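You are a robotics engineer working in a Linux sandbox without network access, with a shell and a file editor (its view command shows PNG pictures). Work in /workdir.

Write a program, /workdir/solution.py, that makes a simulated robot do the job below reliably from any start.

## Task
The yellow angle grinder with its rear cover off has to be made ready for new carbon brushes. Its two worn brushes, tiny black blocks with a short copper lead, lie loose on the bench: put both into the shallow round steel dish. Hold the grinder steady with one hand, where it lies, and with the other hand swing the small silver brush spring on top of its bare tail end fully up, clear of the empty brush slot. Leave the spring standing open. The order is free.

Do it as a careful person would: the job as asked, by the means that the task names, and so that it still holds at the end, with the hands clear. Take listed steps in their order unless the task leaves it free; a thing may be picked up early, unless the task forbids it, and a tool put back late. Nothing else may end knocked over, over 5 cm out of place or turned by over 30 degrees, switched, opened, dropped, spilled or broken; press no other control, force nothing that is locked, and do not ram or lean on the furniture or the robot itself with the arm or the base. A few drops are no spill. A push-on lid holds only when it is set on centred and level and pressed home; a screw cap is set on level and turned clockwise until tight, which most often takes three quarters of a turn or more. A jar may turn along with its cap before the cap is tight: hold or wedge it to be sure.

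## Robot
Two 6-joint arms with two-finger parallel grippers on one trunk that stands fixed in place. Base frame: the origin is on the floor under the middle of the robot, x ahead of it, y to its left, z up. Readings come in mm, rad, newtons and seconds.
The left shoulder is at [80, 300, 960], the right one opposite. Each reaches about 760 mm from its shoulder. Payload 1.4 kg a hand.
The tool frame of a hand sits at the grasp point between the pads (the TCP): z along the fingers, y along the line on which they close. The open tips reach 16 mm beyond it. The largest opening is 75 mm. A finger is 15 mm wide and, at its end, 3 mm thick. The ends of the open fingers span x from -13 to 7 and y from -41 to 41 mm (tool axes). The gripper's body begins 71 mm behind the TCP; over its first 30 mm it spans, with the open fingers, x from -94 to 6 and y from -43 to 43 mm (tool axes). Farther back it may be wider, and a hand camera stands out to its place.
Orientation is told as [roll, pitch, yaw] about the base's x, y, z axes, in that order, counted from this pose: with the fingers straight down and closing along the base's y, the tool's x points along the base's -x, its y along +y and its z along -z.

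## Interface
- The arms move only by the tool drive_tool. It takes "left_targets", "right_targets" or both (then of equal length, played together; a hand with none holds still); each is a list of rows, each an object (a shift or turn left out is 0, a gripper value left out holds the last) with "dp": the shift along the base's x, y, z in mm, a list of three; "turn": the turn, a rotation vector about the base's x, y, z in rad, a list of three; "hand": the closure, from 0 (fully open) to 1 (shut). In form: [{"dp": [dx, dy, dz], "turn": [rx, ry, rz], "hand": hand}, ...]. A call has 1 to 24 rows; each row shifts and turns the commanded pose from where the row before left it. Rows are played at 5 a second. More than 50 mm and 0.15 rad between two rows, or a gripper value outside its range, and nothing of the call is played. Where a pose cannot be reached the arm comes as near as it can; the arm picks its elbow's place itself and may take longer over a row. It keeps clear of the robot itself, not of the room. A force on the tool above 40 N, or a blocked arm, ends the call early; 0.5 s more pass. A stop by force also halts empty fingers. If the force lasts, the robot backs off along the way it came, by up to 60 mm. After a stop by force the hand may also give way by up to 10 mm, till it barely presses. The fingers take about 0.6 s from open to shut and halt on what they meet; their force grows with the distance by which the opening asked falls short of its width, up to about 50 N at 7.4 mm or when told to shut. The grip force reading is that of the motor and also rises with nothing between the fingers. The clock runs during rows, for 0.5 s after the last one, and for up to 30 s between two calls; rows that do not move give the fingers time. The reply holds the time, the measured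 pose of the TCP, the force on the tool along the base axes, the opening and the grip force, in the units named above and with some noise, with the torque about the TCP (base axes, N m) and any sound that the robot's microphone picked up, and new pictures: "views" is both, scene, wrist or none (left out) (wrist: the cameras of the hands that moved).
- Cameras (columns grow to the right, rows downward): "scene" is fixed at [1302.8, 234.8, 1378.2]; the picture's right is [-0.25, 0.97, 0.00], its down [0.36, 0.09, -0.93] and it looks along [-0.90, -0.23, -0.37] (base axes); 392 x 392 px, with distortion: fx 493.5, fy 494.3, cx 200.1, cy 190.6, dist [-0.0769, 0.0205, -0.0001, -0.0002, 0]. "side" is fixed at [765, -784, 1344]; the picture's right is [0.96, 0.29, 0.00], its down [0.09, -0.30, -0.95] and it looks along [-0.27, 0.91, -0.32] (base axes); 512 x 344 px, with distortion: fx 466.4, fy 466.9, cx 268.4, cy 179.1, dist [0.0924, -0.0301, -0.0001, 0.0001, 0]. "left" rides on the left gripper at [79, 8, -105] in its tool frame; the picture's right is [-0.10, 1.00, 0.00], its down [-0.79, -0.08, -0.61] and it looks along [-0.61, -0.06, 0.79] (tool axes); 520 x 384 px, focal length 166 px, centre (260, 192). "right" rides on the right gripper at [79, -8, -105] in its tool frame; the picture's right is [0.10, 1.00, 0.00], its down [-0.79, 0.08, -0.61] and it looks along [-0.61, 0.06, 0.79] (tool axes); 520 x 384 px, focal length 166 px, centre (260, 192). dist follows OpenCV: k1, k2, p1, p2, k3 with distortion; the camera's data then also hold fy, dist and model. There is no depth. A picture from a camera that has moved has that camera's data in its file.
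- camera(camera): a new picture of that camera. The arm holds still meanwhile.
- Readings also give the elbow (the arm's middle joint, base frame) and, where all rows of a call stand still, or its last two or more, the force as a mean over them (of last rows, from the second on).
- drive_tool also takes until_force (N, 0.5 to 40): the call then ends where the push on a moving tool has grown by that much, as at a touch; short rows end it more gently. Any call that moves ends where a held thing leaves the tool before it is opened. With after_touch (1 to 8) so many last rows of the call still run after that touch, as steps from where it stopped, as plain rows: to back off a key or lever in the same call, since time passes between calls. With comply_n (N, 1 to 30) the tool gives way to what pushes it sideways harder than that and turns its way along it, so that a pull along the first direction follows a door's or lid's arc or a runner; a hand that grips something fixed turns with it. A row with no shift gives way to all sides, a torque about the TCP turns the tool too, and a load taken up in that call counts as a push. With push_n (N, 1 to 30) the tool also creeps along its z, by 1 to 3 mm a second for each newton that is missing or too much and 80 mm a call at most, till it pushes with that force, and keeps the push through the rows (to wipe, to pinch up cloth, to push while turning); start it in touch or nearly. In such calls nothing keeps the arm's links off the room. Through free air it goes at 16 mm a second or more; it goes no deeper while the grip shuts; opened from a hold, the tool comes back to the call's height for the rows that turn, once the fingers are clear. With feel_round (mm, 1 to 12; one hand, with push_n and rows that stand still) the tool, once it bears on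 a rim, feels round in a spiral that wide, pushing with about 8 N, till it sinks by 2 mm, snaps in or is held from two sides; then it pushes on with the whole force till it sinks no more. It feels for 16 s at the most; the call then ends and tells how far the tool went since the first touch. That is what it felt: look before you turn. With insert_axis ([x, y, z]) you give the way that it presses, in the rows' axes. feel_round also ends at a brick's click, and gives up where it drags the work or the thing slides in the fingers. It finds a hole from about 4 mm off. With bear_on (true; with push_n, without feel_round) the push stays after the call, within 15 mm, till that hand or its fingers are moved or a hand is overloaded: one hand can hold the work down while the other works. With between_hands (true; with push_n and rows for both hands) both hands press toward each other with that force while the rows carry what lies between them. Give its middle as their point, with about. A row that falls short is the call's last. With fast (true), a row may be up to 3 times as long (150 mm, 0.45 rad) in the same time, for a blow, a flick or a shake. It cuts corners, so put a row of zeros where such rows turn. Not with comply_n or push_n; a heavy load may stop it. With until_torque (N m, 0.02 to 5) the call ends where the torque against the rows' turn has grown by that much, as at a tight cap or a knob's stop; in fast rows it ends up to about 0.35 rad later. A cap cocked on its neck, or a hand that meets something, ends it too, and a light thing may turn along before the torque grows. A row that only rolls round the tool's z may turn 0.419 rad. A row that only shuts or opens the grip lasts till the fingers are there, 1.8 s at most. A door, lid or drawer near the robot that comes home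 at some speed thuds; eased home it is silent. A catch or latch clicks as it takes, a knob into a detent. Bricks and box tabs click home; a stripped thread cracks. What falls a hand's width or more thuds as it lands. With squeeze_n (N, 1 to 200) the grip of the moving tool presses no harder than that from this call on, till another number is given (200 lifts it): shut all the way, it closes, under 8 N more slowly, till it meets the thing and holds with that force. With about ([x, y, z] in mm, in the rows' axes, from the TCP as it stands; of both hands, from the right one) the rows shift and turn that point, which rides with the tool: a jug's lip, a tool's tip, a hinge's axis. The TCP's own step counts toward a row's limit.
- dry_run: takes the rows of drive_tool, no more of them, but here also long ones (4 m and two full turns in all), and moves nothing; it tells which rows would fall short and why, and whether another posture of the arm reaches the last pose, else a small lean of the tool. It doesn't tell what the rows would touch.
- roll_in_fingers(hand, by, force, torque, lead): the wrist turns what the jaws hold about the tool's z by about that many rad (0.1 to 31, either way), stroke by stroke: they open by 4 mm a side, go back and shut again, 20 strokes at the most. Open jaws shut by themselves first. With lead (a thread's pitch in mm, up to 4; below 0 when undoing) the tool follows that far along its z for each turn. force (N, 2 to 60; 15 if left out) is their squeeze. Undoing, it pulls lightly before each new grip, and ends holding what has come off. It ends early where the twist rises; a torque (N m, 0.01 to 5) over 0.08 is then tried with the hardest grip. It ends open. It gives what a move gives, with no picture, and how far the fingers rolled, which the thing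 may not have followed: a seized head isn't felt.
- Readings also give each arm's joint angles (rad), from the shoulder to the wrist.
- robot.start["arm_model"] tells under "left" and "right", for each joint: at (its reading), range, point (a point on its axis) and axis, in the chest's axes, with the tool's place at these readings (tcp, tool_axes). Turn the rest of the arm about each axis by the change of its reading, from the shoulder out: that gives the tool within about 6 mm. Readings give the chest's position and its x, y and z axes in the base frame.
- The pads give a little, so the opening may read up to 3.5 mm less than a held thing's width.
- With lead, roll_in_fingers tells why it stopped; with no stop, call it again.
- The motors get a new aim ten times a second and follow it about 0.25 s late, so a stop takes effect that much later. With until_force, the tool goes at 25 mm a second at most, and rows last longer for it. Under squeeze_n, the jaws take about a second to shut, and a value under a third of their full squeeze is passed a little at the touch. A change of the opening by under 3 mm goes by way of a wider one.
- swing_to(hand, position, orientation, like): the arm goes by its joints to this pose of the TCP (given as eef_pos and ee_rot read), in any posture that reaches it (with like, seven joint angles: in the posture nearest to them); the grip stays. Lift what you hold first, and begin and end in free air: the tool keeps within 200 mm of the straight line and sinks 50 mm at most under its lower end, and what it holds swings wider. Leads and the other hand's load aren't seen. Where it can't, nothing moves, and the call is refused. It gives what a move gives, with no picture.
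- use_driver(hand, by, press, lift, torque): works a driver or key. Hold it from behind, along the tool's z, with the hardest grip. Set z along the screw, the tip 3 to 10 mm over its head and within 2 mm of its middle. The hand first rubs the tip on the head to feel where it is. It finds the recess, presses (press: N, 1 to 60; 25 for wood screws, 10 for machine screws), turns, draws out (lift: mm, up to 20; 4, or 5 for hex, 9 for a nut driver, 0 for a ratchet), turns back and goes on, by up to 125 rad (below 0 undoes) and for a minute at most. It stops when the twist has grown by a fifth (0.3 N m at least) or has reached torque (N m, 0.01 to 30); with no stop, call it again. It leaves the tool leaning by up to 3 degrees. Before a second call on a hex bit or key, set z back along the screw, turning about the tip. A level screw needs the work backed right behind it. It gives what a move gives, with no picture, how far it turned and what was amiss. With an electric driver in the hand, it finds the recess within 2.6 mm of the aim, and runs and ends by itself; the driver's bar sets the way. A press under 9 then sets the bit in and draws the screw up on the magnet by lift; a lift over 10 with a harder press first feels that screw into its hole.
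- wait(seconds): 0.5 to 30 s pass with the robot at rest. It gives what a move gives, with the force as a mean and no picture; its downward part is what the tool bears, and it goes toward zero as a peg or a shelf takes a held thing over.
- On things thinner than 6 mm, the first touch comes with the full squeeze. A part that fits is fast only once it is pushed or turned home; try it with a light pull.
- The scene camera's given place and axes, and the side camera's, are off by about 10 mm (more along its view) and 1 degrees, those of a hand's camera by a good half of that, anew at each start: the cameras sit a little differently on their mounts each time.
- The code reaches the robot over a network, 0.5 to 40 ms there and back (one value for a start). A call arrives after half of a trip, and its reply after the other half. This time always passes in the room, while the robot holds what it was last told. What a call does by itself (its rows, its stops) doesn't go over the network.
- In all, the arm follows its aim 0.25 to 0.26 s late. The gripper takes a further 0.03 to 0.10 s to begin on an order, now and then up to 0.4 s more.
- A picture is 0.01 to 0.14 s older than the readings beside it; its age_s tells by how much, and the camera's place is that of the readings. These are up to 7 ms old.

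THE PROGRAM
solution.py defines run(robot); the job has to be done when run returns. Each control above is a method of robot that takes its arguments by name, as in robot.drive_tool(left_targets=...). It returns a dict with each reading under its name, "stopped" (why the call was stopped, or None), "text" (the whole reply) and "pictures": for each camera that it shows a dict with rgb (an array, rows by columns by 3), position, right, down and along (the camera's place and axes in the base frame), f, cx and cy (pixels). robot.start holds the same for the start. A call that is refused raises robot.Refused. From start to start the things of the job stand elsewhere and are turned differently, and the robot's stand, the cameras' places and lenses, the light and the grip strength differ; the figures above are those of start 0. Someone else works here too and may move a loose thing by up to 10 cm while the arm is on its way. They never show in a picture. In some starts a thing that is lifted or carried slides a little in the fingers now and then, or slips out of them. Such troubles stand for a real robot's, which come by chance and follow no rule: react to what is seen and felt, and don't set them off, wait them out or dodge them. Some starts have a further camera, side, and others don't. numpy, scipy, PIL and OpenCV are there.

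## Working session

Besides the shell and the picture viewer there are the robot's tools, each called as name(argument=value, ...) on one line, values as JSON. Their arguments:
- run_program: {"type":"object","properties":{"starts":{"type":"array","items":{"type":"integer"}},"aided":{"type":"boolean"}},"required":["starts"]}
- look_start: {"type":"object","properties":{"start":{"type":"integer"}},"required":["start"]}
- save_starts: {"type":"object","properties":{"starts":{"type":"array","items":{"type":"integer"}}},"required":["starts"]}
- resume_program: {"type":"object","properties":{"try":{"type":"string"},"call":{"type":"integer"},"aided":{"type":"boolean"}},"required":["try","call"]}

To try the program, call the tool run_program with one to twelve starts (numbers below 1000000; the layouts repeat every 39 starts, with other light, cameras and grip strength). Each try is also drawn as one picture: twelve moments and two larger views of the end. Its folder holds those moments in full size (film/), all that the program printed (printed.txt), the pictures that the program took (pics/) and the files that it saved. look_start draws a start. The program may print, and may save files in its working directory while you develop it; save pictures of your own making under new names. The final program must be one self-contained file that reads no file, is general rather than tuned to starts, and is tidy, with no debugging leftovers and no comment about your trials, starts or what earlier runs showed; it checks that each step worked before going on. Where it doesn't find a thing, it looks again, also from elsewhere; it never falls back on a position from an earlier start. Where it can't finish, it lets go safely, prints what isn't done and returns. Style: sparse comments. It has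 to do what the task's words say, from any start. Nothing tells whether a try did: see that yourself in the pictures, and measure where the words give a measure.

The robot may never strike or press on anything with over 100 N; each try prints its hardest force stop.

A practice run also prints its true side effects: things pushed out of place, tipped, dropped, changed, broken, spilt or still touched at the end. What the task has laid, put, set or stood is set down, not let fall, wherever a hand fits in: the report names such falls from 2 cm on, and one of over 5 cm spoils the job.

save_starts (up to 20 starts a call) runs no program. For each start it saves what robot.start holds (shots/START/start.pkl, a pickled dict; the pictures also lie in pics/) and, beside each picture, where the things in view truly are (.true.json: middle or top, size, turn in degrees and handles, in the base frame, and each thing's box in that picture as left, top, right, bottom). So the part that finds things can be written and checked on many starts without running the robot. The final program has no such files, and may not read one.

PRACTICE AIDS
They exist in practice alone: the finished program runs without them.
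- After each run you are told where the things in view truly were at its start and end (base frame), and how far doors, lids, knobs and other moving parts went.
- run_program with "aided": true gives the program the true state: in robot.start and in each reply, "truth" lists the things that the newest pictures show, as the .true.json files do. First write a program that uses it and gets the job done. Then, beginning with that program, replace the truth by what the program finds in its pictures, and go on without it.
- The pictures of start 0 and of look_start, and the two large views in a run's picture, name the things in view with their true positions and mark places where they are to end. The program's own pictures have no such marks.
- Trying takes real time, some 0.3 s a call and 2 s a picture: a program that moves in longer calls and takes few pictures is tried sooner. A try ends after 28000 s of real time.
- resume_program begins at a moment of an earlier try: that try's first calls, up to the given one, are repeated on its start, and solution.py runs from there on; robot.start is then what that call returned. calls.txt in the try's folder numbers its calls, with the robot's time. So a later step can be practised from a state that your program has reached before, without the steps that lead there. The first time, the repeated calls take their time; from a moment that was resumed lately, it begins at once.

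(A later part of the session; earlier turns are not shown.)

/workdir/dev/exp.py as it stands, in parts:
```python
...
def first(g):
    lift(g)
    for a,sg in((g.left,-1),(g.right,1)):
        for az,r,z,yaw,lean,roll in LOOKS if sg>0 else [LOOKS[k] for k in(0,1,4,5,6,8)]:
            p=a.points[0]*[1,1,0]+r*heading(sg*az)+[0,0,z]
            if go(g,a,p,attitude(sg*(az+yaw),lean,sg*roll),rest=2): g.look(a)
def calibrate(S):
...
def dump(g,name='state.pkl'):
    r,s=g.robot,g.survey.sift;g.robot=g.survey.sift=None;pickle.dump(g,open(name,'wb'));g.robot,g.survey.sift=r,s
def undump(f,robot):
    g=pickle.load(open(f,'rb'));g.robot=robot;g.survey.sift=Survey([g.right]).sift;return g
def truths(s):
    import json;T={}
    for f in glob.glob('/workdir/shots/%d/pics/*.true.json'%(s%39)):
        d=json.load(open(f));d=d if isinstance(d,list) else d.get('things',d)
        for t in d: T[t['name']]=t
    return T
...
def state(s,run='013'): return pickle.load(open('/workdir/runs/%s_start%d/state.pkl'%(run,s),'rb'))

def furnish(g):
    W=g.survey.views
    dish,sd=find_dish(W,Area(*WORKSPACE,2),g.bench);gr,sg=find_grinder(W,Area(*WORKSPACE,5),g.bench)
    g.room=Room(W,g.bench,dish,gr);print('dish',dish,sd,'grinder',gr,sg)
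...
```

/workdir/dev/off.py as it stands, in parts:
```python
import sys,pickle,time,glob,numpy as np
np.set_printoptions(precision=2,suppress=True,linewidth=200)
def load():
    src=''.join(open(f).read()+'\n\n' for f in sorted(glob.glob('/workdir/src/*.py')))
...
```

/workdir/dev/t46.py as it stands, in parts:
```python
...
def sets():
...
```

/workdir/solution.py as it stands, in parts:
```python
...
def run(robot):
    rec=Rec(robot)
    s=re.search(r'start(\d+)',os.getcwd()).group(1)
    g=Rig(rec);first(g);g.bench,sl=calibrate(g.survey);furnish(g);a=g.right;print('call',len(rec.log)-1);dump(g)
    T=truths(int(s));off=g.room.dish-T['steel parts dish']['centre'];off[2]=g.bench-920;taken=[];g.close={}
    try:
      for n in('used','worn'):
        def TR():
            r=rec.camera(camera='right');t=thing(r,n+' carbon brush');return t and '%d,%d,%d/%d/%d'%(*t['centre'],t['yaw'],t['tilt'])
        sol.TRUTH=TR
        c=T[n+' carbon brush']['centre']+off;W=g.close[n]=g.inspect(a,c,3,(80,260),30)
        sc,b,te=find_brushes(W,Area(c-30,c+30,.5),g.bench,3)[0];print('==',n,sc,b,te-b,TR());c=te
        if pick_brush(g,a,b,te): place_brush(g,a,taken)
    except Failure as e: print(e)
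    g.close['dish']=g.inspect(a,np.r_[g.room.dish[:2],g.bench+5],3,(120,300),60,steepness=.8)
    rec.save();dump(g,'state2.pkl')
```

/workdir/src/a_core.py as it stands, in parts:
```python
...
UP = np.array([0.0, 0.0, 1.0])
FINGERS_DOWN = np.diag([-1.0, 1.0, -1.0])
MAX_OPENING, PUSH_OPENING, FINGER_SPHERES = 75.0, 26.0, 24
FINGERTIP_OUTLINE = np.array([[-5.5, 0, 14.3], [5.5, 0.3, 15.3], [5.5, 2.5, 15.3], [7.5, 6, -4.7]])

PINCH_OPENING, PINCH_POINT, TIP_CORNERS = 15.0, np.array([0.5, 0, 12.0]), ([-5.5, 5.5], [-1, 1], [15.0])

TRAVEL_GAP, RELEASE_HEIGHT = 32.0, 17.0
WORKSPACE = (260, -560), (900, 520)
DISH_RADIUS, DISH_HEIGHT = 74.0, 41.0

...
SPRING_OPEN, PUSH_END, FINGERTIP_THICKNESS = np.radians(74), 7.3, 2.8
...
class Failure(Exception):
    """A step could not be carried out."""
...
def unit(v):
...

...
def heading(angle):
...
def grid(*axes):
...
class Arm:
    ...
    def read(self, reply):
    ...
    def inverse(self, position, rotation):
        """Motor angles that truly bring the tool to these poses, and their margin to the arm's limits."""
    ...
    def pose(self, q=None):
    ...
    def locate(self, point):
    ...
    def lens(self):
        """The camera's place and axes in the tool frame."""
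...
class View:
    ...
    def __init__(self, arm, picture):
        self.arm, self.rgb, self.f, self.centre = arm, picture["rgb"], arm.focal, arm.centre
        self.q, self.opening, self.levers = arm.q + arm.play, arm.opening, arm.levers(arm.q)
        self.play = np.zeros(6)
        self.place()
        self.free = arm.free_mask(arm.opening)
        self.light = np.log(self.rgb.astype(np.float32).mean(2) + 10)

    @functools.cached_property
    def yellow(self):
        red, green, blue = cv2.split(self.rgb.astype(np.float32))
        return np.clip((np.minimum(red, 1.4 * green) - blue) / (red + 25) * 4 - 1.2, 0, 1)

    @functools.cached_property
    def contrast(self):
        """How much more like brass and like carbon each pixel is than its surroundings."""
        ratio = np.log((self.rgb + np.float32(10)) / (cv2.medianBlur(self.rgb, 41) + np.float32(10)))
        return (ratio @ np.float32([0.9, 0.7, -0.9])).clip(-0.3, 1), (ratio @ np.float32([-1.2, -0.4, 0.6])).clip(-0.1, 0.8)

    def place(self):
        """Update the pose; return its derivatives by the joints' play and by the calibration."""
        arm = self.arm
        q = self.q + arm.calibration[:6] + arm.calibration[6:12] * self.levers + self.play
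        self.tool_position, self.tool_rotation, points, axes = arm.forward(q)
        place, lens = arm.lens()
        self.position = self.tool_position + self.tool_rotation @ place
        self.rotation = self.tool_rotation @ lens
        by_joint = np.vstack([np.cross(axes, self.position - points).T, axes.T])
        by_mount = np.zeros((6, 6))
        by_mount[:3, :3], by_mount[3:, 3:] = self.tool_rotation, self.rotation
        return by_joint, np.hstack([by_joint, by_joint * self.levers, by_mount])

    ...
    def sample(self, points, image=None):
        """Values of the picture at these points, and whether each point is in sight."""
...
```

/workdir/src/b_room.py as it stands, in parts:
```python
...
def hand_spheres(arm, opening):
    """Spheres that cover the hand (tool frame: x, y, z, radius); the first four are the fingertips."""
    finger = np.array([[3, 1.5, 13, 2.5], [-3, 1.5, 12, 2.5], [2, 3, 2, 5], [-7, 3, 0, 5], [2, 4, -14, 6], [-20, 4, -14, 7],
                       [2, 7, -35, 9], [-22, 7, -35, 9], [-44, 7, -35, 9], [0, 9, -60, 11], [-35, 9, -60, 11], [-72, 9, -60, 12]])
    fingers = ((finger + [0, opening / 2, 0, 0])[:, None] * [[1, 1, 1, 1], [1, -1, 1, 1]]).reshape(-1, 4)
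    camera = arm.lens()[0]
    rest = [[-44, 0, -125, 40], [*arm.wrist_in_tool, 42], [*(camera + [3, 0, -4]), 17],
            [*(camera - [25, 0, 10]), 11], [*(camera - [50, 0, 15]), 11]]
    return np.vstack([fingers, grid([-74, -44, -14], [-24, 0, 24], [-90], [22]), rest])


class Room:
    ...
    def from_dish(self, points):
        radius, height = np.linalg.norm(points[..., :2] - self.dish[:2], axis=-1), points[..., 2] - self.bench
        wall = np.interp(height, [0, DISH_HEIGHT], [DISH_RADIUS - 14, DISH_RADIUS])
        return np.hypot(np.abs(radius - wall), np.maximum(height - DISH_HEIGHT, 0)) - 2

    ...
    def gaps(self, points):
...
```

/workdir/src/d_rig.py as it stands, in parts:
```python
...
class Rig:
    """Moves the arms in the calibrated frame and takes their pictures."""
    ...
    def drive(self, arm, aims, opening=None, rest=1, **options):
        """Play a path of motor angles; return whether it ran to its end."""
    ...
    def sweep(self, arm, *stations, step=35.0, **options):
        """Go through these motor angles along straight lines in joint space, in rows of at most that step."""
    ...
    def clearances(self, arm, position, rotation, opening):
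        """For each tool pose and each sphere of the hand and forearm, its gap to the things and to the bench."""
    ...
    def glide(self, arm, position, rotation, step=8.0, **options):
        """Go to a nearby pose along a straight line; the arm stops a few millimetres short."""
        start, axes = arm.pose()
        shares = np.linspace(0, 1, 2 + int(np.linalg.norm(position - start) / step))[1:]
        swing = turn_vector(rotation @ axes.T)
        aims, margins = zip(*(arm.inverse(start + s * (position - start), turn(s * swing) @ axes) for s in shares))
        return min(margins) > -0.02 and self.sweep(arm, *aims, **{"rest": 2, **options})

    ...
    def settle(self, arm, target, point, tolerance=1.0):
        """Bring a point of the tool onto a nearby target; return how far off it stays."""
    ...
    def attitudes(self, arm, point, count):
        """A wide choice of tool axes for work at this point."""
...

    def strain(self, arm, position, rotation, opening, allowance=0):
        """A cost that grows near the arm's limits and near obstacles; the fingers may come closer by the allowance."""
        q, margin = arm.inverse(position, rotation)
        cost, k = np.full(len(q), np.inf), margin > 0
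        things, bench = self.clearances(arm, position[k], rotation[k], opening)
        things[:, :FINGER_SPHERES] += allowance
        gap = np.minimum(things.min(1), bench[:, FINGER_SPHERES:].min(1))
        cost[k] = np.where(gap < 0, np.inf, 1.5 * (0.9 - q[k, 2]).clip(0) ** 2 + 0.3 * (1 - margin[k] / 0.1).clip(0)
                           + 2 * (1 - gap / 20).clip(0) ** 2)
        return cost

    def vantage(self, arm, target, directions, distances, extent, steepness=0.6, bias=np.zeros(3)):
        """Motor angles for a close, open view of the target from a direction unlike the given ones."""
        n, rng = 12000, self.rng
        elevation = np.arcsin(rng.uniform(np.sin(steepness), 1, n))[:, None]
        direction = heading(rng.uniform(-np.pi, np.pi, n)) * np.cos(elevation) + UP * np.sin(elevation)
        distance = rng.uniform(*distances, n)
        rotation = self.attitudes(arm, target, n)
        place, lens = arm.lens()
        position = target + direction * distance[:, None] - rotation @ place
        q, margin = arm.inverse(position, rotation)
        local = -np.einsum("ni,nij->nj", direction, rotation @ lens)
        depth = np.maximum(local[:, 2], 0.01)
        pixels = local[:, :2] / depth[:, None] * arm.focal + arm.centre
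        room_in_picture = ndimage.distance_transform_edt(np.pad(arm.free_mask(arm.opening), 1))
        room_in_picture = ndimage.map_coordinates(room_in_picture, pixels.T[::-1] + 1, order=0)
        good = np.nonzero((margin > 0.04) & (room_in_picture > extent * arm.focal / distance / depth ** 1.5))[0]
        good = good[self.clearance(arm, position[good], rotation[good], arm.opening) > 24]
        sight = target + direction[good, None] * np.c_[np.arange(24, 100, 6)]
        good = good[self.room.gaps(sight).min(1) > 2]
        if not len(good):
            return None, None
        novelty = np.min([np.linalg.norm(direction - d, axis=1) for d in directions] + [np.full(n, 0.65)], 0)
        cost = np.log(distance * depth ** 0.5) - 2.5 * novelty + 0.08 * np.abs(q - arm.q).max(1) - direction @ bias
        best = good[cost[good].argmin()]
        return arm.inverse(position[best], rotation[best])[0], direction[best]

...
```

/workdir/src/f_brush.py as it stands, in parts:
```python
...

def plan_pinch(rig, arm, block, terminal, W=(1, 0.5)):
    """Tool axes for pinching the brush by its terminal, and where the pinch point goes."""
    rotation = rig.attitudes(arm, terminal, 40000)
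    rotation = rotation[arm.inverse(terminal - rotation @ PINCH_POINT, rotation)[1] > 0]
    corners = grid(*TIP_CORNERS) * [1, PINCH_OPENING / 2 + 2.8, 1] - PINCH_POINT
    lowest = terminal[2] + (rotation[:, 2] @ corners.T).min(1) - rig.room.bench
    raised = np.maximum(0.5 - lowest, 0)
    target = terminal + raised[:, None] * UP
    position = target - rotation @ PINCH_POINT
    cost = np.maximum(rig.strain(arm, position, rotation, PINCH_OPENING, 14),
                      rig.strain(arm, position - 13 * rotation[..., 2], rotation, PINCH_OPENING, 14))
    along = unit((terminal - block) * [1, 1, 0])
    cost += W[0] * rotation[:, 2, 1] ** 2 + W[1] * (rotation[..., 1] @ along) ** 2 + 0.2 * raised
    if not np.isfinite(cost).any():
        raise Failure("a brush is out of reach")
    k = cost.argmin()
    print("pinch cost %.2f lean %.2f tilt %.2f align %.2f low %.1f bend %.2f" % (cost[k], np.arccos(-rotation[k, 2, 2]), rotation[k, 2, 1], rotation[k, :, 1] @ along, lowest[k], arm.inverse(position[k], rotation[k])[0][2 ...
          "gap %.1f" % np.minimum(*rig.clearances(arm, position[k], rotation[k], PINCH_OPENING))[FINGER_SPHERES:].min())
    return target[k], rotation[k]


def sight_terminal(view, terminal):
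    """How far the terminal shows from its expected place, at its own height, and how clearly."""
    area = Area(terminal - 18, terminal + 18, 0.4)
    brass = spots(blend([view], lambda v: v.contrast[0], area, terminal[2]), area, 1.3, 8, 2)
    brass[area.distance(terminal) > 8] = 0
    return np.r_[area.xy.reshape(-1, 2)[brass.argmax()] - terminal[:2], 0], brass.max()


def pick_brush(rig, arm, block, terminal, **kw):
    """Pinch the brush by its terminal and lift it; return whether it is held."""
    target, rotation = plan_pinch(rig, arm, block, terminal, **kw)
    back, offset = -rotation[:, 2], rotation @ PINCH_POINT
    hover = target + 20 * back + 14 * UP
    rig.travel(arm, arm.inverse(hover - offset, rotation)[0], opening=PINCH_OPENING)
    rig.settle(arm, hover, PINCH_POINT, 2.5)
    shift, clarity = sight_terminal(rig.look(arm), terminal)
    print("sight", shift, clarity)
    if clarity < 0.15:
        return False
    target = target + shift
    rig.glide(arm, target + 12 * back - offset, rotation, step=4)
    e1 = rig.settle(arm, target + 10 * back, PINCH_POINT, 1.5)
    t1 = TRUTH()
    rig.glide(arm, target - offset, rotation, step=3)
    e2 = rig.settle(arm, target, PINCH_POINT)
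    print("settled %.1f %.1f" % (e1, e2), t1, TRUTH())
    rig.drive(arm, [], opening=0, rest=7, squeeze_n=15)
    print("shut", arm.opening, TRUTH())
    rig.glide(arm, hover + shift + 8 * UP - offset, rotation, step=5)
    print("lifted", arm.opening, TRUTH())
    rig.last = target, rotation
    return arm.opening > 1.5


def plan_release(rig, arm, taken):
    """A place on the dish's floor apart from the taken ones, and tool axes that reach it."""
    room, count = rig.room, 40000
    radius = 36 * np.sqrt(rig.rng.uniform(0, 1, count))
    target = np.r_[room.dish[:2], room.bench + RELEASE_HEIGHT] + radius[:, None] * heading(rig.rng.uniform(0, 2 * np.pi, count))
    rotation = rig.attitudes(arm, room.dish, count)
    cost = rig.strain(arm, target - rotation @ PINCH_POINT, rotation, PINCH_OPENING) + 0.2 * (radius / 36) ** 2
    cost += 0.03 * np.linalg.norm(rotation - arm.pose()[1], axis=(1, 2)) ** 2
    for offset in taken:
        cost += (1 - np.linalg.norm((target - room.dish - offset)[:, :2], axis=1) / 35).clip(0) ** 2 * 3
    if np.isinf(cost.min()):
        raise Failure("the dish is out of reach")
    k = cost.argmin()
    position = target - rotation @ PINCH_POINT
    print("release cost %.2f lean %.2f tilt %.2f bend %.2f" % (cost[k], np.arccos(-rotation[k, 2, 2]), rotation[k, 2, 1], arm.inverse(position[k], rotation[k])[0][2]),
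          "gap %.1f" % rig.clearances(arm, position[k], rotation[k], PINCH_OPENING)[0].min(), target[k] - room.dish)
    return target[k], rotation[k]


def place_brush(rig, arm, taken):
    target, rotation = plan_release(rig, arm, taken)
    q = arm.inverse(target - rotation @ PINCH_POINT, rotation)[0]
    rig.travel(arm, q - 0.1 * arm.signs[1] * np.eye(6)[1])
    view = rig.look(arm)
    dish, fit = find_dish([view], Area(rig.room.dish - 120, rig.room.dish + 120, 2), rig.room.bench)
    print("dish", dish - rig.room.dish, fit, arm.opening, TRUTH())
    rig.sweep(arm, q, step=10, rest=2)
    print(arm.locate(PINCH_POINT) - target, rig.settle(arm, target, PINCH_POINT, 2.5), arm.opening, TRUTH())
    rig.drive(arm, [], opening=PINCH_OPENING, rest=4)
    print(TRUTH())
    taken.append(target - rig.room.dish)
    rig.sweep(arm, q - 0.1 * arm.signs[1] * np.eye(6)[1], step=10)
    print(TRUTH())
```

```bash
cd /workdir && python - <<'E'
s=open('src/a_core.py').read()
s=s.replace("DISH_RADIUS, DISH_HEIGHT = 74.0, 41.0","DISH_RADIUS, DISH_HEIGHT, DISH_FLOOR = 74.0, 41.0, 14.0").replace("TRAVEL_GAP, RELEASE_HEIGHT = 32.0, 17.0","TRAVEL_GAP, RELEASE_HEIGHT = 32.0, DISH_FLOOR + 16")
s=s.replace("TRAVEL_GAP, RELEASE_HEIGHT = 32.0, DISH_FLOOR + 16\n","").replace("DISH_FLOOR = 74.0, 41.0, 14.0\n","DISH_FLOOR = 74.0, 41.0, 14.0\nTRAVEL_GAP, RELEASE_HEIGHT = 32.0, DISH_FLOOR + 16\n")
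s=s.replace('''    def place(self):
        """Update the pose''','''    @functools.cached_property
    def foreign(self):
        """How surely each pixel shows something other than the bench around it."""
        ratio = np.log((cv2.GaussianBlur(self.rgb.astype(np.float32), (0, 0), 0.6) + 4) / (cv2.medianBlur(self.rgb, 41) + 4.0))
        blue, bright = ratio[..., 2] - ratio[..., 0], ratio.mean(2)
        sign = np.max([blue / 0.16, -blue / 0.35, np.abs(bright) / 0.8], 0).clip(0, 1)
        return ndimage.grey_closing(sign.astype(np.float32), 3)

    def place(self):
        """Update the pose''')
open('src/a_core.py','w').write(s)
s=open('src/b_room.py').read()
s=s.replace("[0, DISH_HEIGHT], [DISH_RADIUS - 14, DISH_RADIUS]","[DISH_FLOOR, DISH_HEIGHT], [DISH_RADIUS - 13, DISH_RADIUS]")
open('src/b_room.py','w').write(s)
s=open('src/c_find.py').read()
s+='''

def carve(views, terminal, bench):
    """The true middle of a brush's terminal, and the other points round it that no picture shows as bare bench."""
    points = np.r_[terminal[:2], bench] + grid(*[np.arange(-17.5, 18, 1.25)] * 2, np.arange(1.5, 19, 1.25))
    samples = [view.sample(points, view.foreign) for view in views]
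    solid = np.min([np.where(seen, value, 1) for value, seen in samples], 0) > 0.6
    points = points[solid & (np.sum([seen for _, seen in samples], 0) >= 2)]
    near = points[np.linalg.norm(points - terminal, axis=1) < 3.5]
    if len(near) > 8:
        terminal = near.mean(0)
    return terminal, points[np.linalg.norm(points - terminal, axis=1) > 4.5]
'''
open('src/c_find.py','w').write(s)
s=open('src/d_rig.py').read()
s=s.replace('''    SLACK =''','''    TRAIL = np.radians([[-0.2, -0.65, -0.45, -0.15, -0.4, -0.3], [0.15, 0.7, 0, 0.45, 0.25, 0.3]])
    SLACK =''')
s=s.replace('''along a straight line; the arm stops a few millimetres short."""''','''along a straight line, leading each joint by what its friction takes."""''')
s=s.replace('''        return min(margins) > -0.02 and self.sweep(arm, *aims, **{"rest": 2, **options})''','''        change = aims[-1] - arm.q
        lead = np.where(np.abs(change) > np.radians(0.2), np.where(change > 0, self.TRAIL[1], self.TRAIL[0]), arm.aim - arm.q)
        return min(margins) > -0.03 and self.sweep(arm, *(aims + lead), **{"rest": 2, **options})''')
open('src/d_rig.py','w').write(s)
s=open('src/f_brush.py').read()
a=s.index("def plan_pinch");b=s.index("def sight_terminal")
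s=s[:a]+'''def hover_point(target, rotation):
    return target - 20 * rotation[..., 2] + 14 * UP


def plan_pinch(rig, arm, terminal, solids):
    """Tool axes for pinching a brush by its terminal, and where the pinch point goes."""
    count, room = 60000, rig.room
    rotation = rig.attitudes(arm, terminal, count)
    slip = rig.rng.uniform([-3, 0, -2], [3, 0, 1.5], (count, 3))
    target = terminal - np.einsum("nij,nj->ni", rotation, slip)
    corners = grid(*TIP_CORNERS) * [1, PINCH_OPENING / 2 + FINGERTIP_THICKNESS, 1] - PINCH_POINT
    raised = (room.bench - target[:, 2] - (rotation[:, 2] @ corners.T).min(1)).clip(0)
    target += raised[:, None] * UP
    x, y, z = np.einsum("ni,nij->jn", terminal - target, rotation)
    cost = 0.04 * x ** 2 + 0.1 * y ** 2 + 0.12 * (z + 1).clip(0) ** 2 + 0.8 * rotation[:, 2, 1] ** 2

    position, hover = target - rotation @ PINCH_POINT, hover_point(target, rotation) - rotation @ PINCH_POINT
    cost[(arm.inverse(position, rotation)[1] <= 0) | (arm.inverse(hover, rotation)[1] <= 0)] = np.inf
    k = np.argsort(cost)[:min(np.isfinite(cost).sum(), 4000)]
    cost, target, rotation, position, hover = cost[k], target[k], rotation[k], position[k], hover[k]
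    cost += np.maximum(*(rig.strain(arm, p, rotation, PINCH_OPENING, 14) for p in (position, hover)))
    cost += 2 * ~room.in_sight(terminal, hover + rotation @ arm.lens()[0])

    x, y, z = np.moveaxis((solids[::2] - position[:, None]) @ rotation, -1, 0)
    beside, across = np.maximum(np.abs(x) - 6, z - 15), np.abs(y) - PINCH_OPENING / 2
    entering = (1 - np.max([beside, -across, across - 6], 0) / 2.5).clip(0, 1).sum(1)
    closing = (1 - np.max([beside, across, 3.5 - np.abs(y)], 0) / 1.5).clip(0, 1).sum(1)
    cost += 0.3 * np.log1p(entering / 2) + 0.12 * np.log1p(closing / 2)
    if not np.isfinite(cost).any():
        raise Failure("a brush is out of reach")
    k = cost.argmin()
    print("pinch cost %.2f lean %.2f tilt %.2f enter %.1f close %.1f bend %.2f" % (cost[k], np.arccos(-rotation[k, 2, 2]), rotation[k, 2, 1], entering[k], closing[k], arm.inverse(position[k], rotation[k])[0][2]),
          "gap %.1f" % np.minimum(*rig.clearances(arm, position[k], rotation[k], PINCH_OPENING))[FINGER_SPHERES:].min(), (terminal - target[k]) @ rotation[k])
    return target[k], rotation[k]


'''+s[b:]
s=s.replace("def pick_brush(rig, arm, block, terminal, **kw):","def pick_brush(rig, arm, terminal, solids):").replace("plan_pinch(rig, arm, block, terminal, **kw)","plan_pinch(rig, arm, terminal, solids)").replace("hover = target + 20 * back + 14 * UP","hover = hover_point(target, rotation)").replace("clarity < 0.15","clarity < 0.2")
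s=s.replace('''    e2 = rig.settle(arm, target, PINCH_POINT)
    print("settled %.1f %.1f" % (e1, e2), t1, TRUTH())''','''    e0, t0 = (arm.locate(PINCH_POINT) - target) @ rotation, TRUTH()
    e2 = rig.settle(arm, target, PINCH_POINT, 1.4)
    print("settled %.1f %.1f" % (e1, e2), e0, t1, t0, TRUTH())''')
open('src/f_brush.py','w').write(s)
s=open('src/b_room.py').read()
s+='''
    def in_sight(self, target, eyes):
        """Whether nothing stands between the target and each of the eyes."""
        return self.gaps(target + unit(eyes - target)[:, None] * np.c_[np.arange(24, 110, 6)]).min(1) > 3
'''
open('src/b_room.py','w').write(s)
s=open('src/d_rig.py').read()
s=s.replace('''        sight = target + direction[good, None] * np.c_[np.arange(24, 100, 6)]
        good = good[self.room.gaps(sight).min(1) > 2]
''','''        good = good[self.room.in_sight(target, target + direction[good])]
''')
open('src/d_rig.py','w').write(s)
E
cd dev; cat > t48.py <<'E'
from t46 import *
G={}
for W,te,bench,yaw,n,s in sets()[8:]:
    g=G[s]=G.get(s) or state(s,'024')
    t=time.time();t2,so=carve(W,te,bench);print(s,n,t2-te,'%.1f'%(t2[2]-bench),len(so),end=' ');plan_pinch(g,g.right,t2,so)
print(time.time()-t)
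g=G[14];T=truths(14);off=g.room.dish-T['steel parts dish']['centre'];off[2]=g.bench-920
for r in(0,-5,-10,-20):
  te=np.array([791.+r,-49,932.5])+off;print(np.hypot(te[0]-60,te[1]+300),end=' ')
  try: plan_pinch(g,g.right,te,np.zeros((0,3)))
  except Failure as e:print(e)
for s in G: plan_release(G[s],G[s].right,[])
E
python t48.py
```

```text
14 used [-0.11  0.34 -0.59] 11.9 344 pinch cost 0.54 lean 0.74 tilt -0.66 enter 0.0 close 6.1 bend 0.88 gap 19.8 [-0.13  0.   -0.51]
38 worn [-0.27 -0.08 -0.46] 10.5 162 pinch cost 0.88 lean 1.06 tilt -0.65 enter 0.0 close 2.5 bend 0.69 gap 12.9 [ 0.61  0.68 -0.51]
38 used [ 0.11  0.39 -0.55] 8.9 262 pinch cost 0.26 lean 0.72 tilt 0.38 enter 0.1 close 1.6 bend 0.93 gap 18.1 [ 0.63 -0.21 -0.66]
12 worn [-0.18 -0.21 -0.54] 10.5 878 pinch cost 0.29 lean 0.45 tilt -0.19 enter 0.0 close 14.0 bend 1.18 gap 37.2 [ 0.39 -0.   -0.81]
12 used [-0.3   0.18 -0.59] 8.9 243 pinch cost 0.07 lean 0.36 tilt -0.19 enter 0.0 close 0.4 bend 0.99 gap 66.8 [-0.    0.   -0.79]
6 worn [-0.21 -0.21 -0.19] 12.3 1225 pinch cost 0.66 lean 0.69 tilt 0.23 enter 2.3 close 2.6 bend 0.90 gap 27.1 [-1.8  -0.   -0.85]
6 used [-0.19  0.27 -0.35] 12.1 408 pinch cost 0.29 lean 0.64 tilt 0.40 enter 0.0 close 4.9 bend 0.90 gap 19.4 [-0.23  0.   -0.7 ]
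1.5413365364074707
768.4334714209161 pinch cost 2.53 lean 1.26 tilt -0.91 enter 0.0 close 0.0 bend 0.53 gap 4.4 [ 2.04 -0.   -0.25]
763.6916917185888 pinch cost 1.95 lean 1.26 tilt -0.87 enter 0.0 close 0.0 bend 0.57 gap 6.8 [ 1.14 -0.    0.07]
758.9532264902758 pinch cost 1.61 lean 1.15 tilt -0.91 enter 0.0 close 0.0 bend 0.57 gap 9.9 [-0.14  0.    0.11]
749.4864908722504 pinch cost 0.98 lean 1.16 tilt -0.86 enter 0.0 close 0.0 bend 0.58 gap 15.2 [-0.52 -0.   -1.14]Traceback (most recent call last):
  File "/workdir/dev/t48.py", line 12, in <module>
    for s in G: plan_release(G[s],G[s].right,[])
                ~~~~~~~~~~~~^^^^^^^^^^^^^^^^^^^^
  File "/workdir/dev/sol.py", line 1098, in plan_release
    raise Failure("the dish is out of reach")
sol.Failure: the dish is out of reach
```

```bash
cd /workdir && python - <<'E'
s=open('src/f_brush.py').read()
a=s.index("def plan_release");b=s.index("    for offset in taken")
s=s[:a]+'''def plan_release(rig, arm, taken):
    """A place just over the dish's floor, apart from the taken ones, and tool axes that reach it."""
    room, count = rig.room, 60000
    radius, bearing, extra = rig.rng.uniform([0, 0, -25], [40, 2 * np.pi, 25], (count, 3)).T
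    target = np.r_[room.dish[:2], room.bench] + radius[:, None] * heading(bearing) + np.outer(RELEASE_HEIGHT + extra.clip(0), UP)
    rotation = rig.attitudes(arm, room.dish, count)
    cost = rig.strain(arm, target - rotation @ PINCH_POINT, rotation, RELEASE_OPENING, 4, 12)
    cost += 0.2 * (radius / 36) ** 2 + (extra.clip(0) / 12) ** 2 + 0.03 * np.linalg.norm(rotation - arm.pose()[1], axis=(1, 2)) ** 2
'''+s[b:]
s=s.replace("rig.clearances(arm, position[k], rotation[k], PINCH_OPENING)[0].min(), target[k] - room.dish)","rig.clearances(arm, position[k], rotation[k], RELEASE_OPENING)[0].min(), target[k] - room.dish+[0,0,room.dish[2]-room.bench])")
s=s.replace("rig.drive(arm, [], opening=PINCH_OPENING, rest=4)","rig.drive(arm, [], opening=RELEASE_OPENING, rest=4)")
s=s.replace('''    rig.sweep(arm, q, step=10, rest=2)
    print(arm.locate''','''    rig.glide(arm, target + 8 * UP - rotation @ PINCH_POINT, rotation, step=8)
    rig.glide(arm, target - rotation @ PINCH_POINT, rotation, step=4)
    print(arm.locate''')
open('src/f_brush.py','w').write(s)
s=open('src/d_rig.py').read()
s=s.replace("opening, allowance=0):","opening, allowance, comfort=20):").replace("(1 - gap / 20)","(1 - gap / comfort)")
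open('src/d_rig.py','w').write(s)
s=open('src/a_core.py').read()
s=s.replace("TRAVEL_GAP, RELEASE_HEIGHT = 32.0, DISH_FLOOR + 16","TRAVEL_GAP, RELEASE_HEIGHT, RELEASE_OPENING = 32.0, DISH_FLOOR + 16, 13.0")
open('src/a_core.py','w').write(s)
E
cd dev; python - <<'E'
from exp import *
for s in(14,38,12,6):
    g=state(s,'024');t=time.time();p,R=plan_release(g,g.right,[]);plan_release(g,g.right,[p-g.room.dish]);print(time.time()-t)
E
cd ..; python - <<'E'
s=open('solution.py').read()
s=s.replace("g=Rig(rec);first(g);g.bench,sl=calibrate(g.survey);furnish(g);a=g.right;print('call',len(rec.log)-1);dump(g)","g=undump('/workdir/runs/024_start%s/state.pkl'%s,rec);a=g.right")
s=s.replace("if pick_brush(g,a,b,te): place_brush(g,a,taken)","if pick_brush(g,a,*carve(W,te,g.bench)): place_brush(g,a,taken)")
open('solution.py','w').write(s)
E
for s in 14 38 12 6; do grep -c . runs/024_start$s/calls.txt; done; sed -n 30,40p runs/024_start14/calls.txt
```

```text
release cost 1.18 lean 1.32 tilt 0.94 bend 0.93 gap -0.5 [-23.21 -20.07  30.  ]
release cost 1.79 lean 1.41 tilt -0.86 bend 0.70 gap -1.9 [  8.47 -13.22  33.41]
1.5954291820526123
release cost 0.18 lean 0.87 tilt 0.75 bend 0.63 gap 7.4 [-3.76 12.9  30.  ]
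release cost 0.36 lean 1.02 tilt -0.41 bend 0.62 gap 7.7 [  2.8  -20.19  30.  ]
3.3264434337615967
release cost 0.00 lean 0.73 tilt 0.67 bend 1.17 gap 11.0 [-0.34  0.4  30.  ]
release cost 0.17 lean 0.74 tilt 0.67 bend 1.06 gap 8.7 [ 28.17 -16.41  30.  ]
5.006093502044678
release cost 0.02 lean 0.87 tilt 0.76 bend 0.90 gap 13.3 [ 0.9   8.12 30.  ]
release cost 0.19 lean 0.78 tilt 0.66 bend 0.69 gap 10.2 [ -2.74 -22.74  30.  ]
3.7216923236846924
76
149
139
169
30 43.8 s camera
31 48.0 s drive_tool
32 48.0 s camera
33 50.4 s drive_tool
34 50.4 s camera
35 53.8 s drive_tool
36 53.8 s camera
37 82.4 s drive_tool
38 85.3 s drive_tool
39 86.7 s drive_tool
40 86.7 s camera
```

```bash
cd /workdir && python - <<'E'
s=open('src/b_room.py').read()
a=s.index('    """Spheres that cover the hand');b=s.index("    fingers = ((finger")
s=s[:a]+'''    """Spheres that cover the hand (tool frame: x, y, z, radius), those of the fingers first."""
    finger = np.array([[x, radius, z, radius] for z, radius, edge in FINGER_SECTIONS
                       for x in np.linspace(edge + radius, 7 - radius, 2 + (z < -10))])
'''+s[b:]
open('src/b_room.py','w').write(s)
s=open('src/a_core.py').read()
s=s.replace("MAX_OPENING, PUSH_OPENING, FINGER_SPHERES = 75.0, 26.0, 24\n",'''MAX_OPENING, PUSH_OPENING, FINGER_SPHERES = 75.0, 26.0, 46
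# Along a finger: z, half its thickness, and the x of its slanted edge.
FINGER_SECTIONS = [(13, 2, -7), (7, 2.5, -10), (0, 3.2, -13), (-8, 4, -20), (-17, 5, -30), (-27, 6.3, -42),
                   (-38, 7.7, -55), (-50, 9.2, -70), (-62, 11, -86)]
''')
open('src/a_core.py','w').write(s)
s=open('src/f_brush.py').read()
s=s.replace("RELEASE_OPENING, 4, 12)","RELEASE_OPENING, 0, 10)")
open('src/f_brush.py','w').write(s)
E
cd dev; python - <<'E'
from exp import *
for s in(14,38,12,6):
    g=state(s,'024');t=time.time();p,R=plan_release(g,g.right,[]);plan_release(g,g.right,[p-g.room.dish]);print(time.time()-t)
print(hand_spheres(g.right,10)[44:48])
E
```

```text
release cost 2.01 lean 1.22 tilt -0.46 bend 0.52 gap 4.9 [-11.87   2.14  40.79]
release cost 2.27 lean 1.13 tilt 0.88 bend 0.58 gap 5.3 [  4.35 -23.2   44.17]
2.2977449893951416
release cost 0.24 lean 0.89 tilt 0.76 bend 0.65 gap 8.3 [-10.68  -3.41  33.03]
release cost 0.62 lean 1.08 tilt -0.68 bend 0.62 gap 7.1 [ 7.96 22.65 30.71]
4.715124845504761
release cost 0.00 lean 0.73 tilt 0.67 bend 1.17 gap 11.6 [-0.34  0.4  30.  ]
release cost 0.18 lean 0.77 tilt 0.70 bend 1.00 gap 12.1 [23.25 23.26 30.  ]
11.503869533538818
release cost 0.02 lean 0.87 tilt 0.76 bend 0.90 gap 12.8 [ 0.9   8.12 30.  ]
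release cost 0.19 lean 0.78 tilt 0.66 bend 0.69 gap 9.9 [ -2.74 -22.74  30.  ]
7.466038227081299
[[ -4.  16. -62.  11.]
 [ -4. -16. -62.  11.]
 [-74. -24. -90.  22.]
 [-74.   0. -90.  22.]]
```

```bash
cd /workdir; ls; ls runs | tail -30; cat solution.py; wc -l src/*.py dev/exp.py dev/off.py; cat dev/off.py
```

```text
dev
pics
runs
shots
solution.py
src
start0
010_start1
011_start1
012_start1
013_start1
013_start10
013_start13
013_start14
013_start19
013_start34
013_start38
013_start6
014_start1
014_start10
014_start13
014_start6
015_start1
016_start1
017_start1
018_start1
019_start1
020_start1
020_start10
020_start13
021_start13
022_start1
023_start1
024_start12
024_start14
024_start38
024_start6
import sys,os;sys.path.insert(0,'/workdir/dev')
from exp import *
import sol,re
def run(robot):
    rec=Rec(robot)
    s=re.search(r'start(\d+)',os.getcwd()).group(1)
    g=undump('/workdir/runs/024_start%s/state.pkl'%s,rec);a=g.right
    T=truths(int(s));off=g.room.dish-T['steel parts dish']['centre'];off[2]=g.bench-920;taken=[];g.close={}
    try:
      for n in('used','worn'):
        def TR():
            r=rec.camera(camera='right');t=thing(r,n+' carbon brush');return t and '%d,%d,%d/%d/%d'%(*t['centre'],t['yaw'],t['tilt'])
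        sol.TRUTH=TR
        c=T[n+' carbon brush']['centre']+off;W=g.close[n]=g.inspect(a,c,3,(80,260),30)
        sc,b,te=find_brushes(W,Area(c-30,c+30,.5),g.bench,3)[0];print('==',n,sc,b,te-b,TR());c=te
        if pick_brush(g,a,*carve(W,te,g.bench)): place_brush(g,a,taken)
    except Failure as e: print(e)
    g.close['dish']=g.inspect(a,np.r_[g.room.dish[:2],g.bench+5],3,(120,300),60,steepness=.8)
    rec.save();dump(g,'state2.pkl')
  470 src/a_core.py
   96 src/b_room.py
  156 src/c_find.py
  173 src/d_rig.py
  111 src/e_job.py
  107 src/f_brush.py
   72 dev/exp.py
   19 dev/off.py
 1204 total
import sys,pickle,time,glob,numpy as np
np.set_printoptions(precision=2,suppress=True,linewidth=200)
def load():
    src=''.join(open(f).read()+'\n\n' for f in sorted(glob.glob('/workdir/src/*.py')))
    open('/workdir/dev/sol.py','w').write(src)
load()
sys.path.insert(0,'/workdir/dev')
from sol import *
def replay(run,pick=None,rounds=12):
    L=pickle.load(open(run+'/log.pkl','rb'));st=L[0]
    arms={h:Arm(st,h) for h in('right','left')};S=Survey(list(arms.values()));k=0
    for r in L[1:]:
        for h,a in arms.items():
            if h+'_eef_pos' in r: a.read(r)
            if h in r['pictures']:
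                if pick is None or k in pick: S.add(View(a,r['pictures'][h]));S.views[-1].r=r
                k+=1
    S.solve(rounds,10)
    return st,arms,S
```

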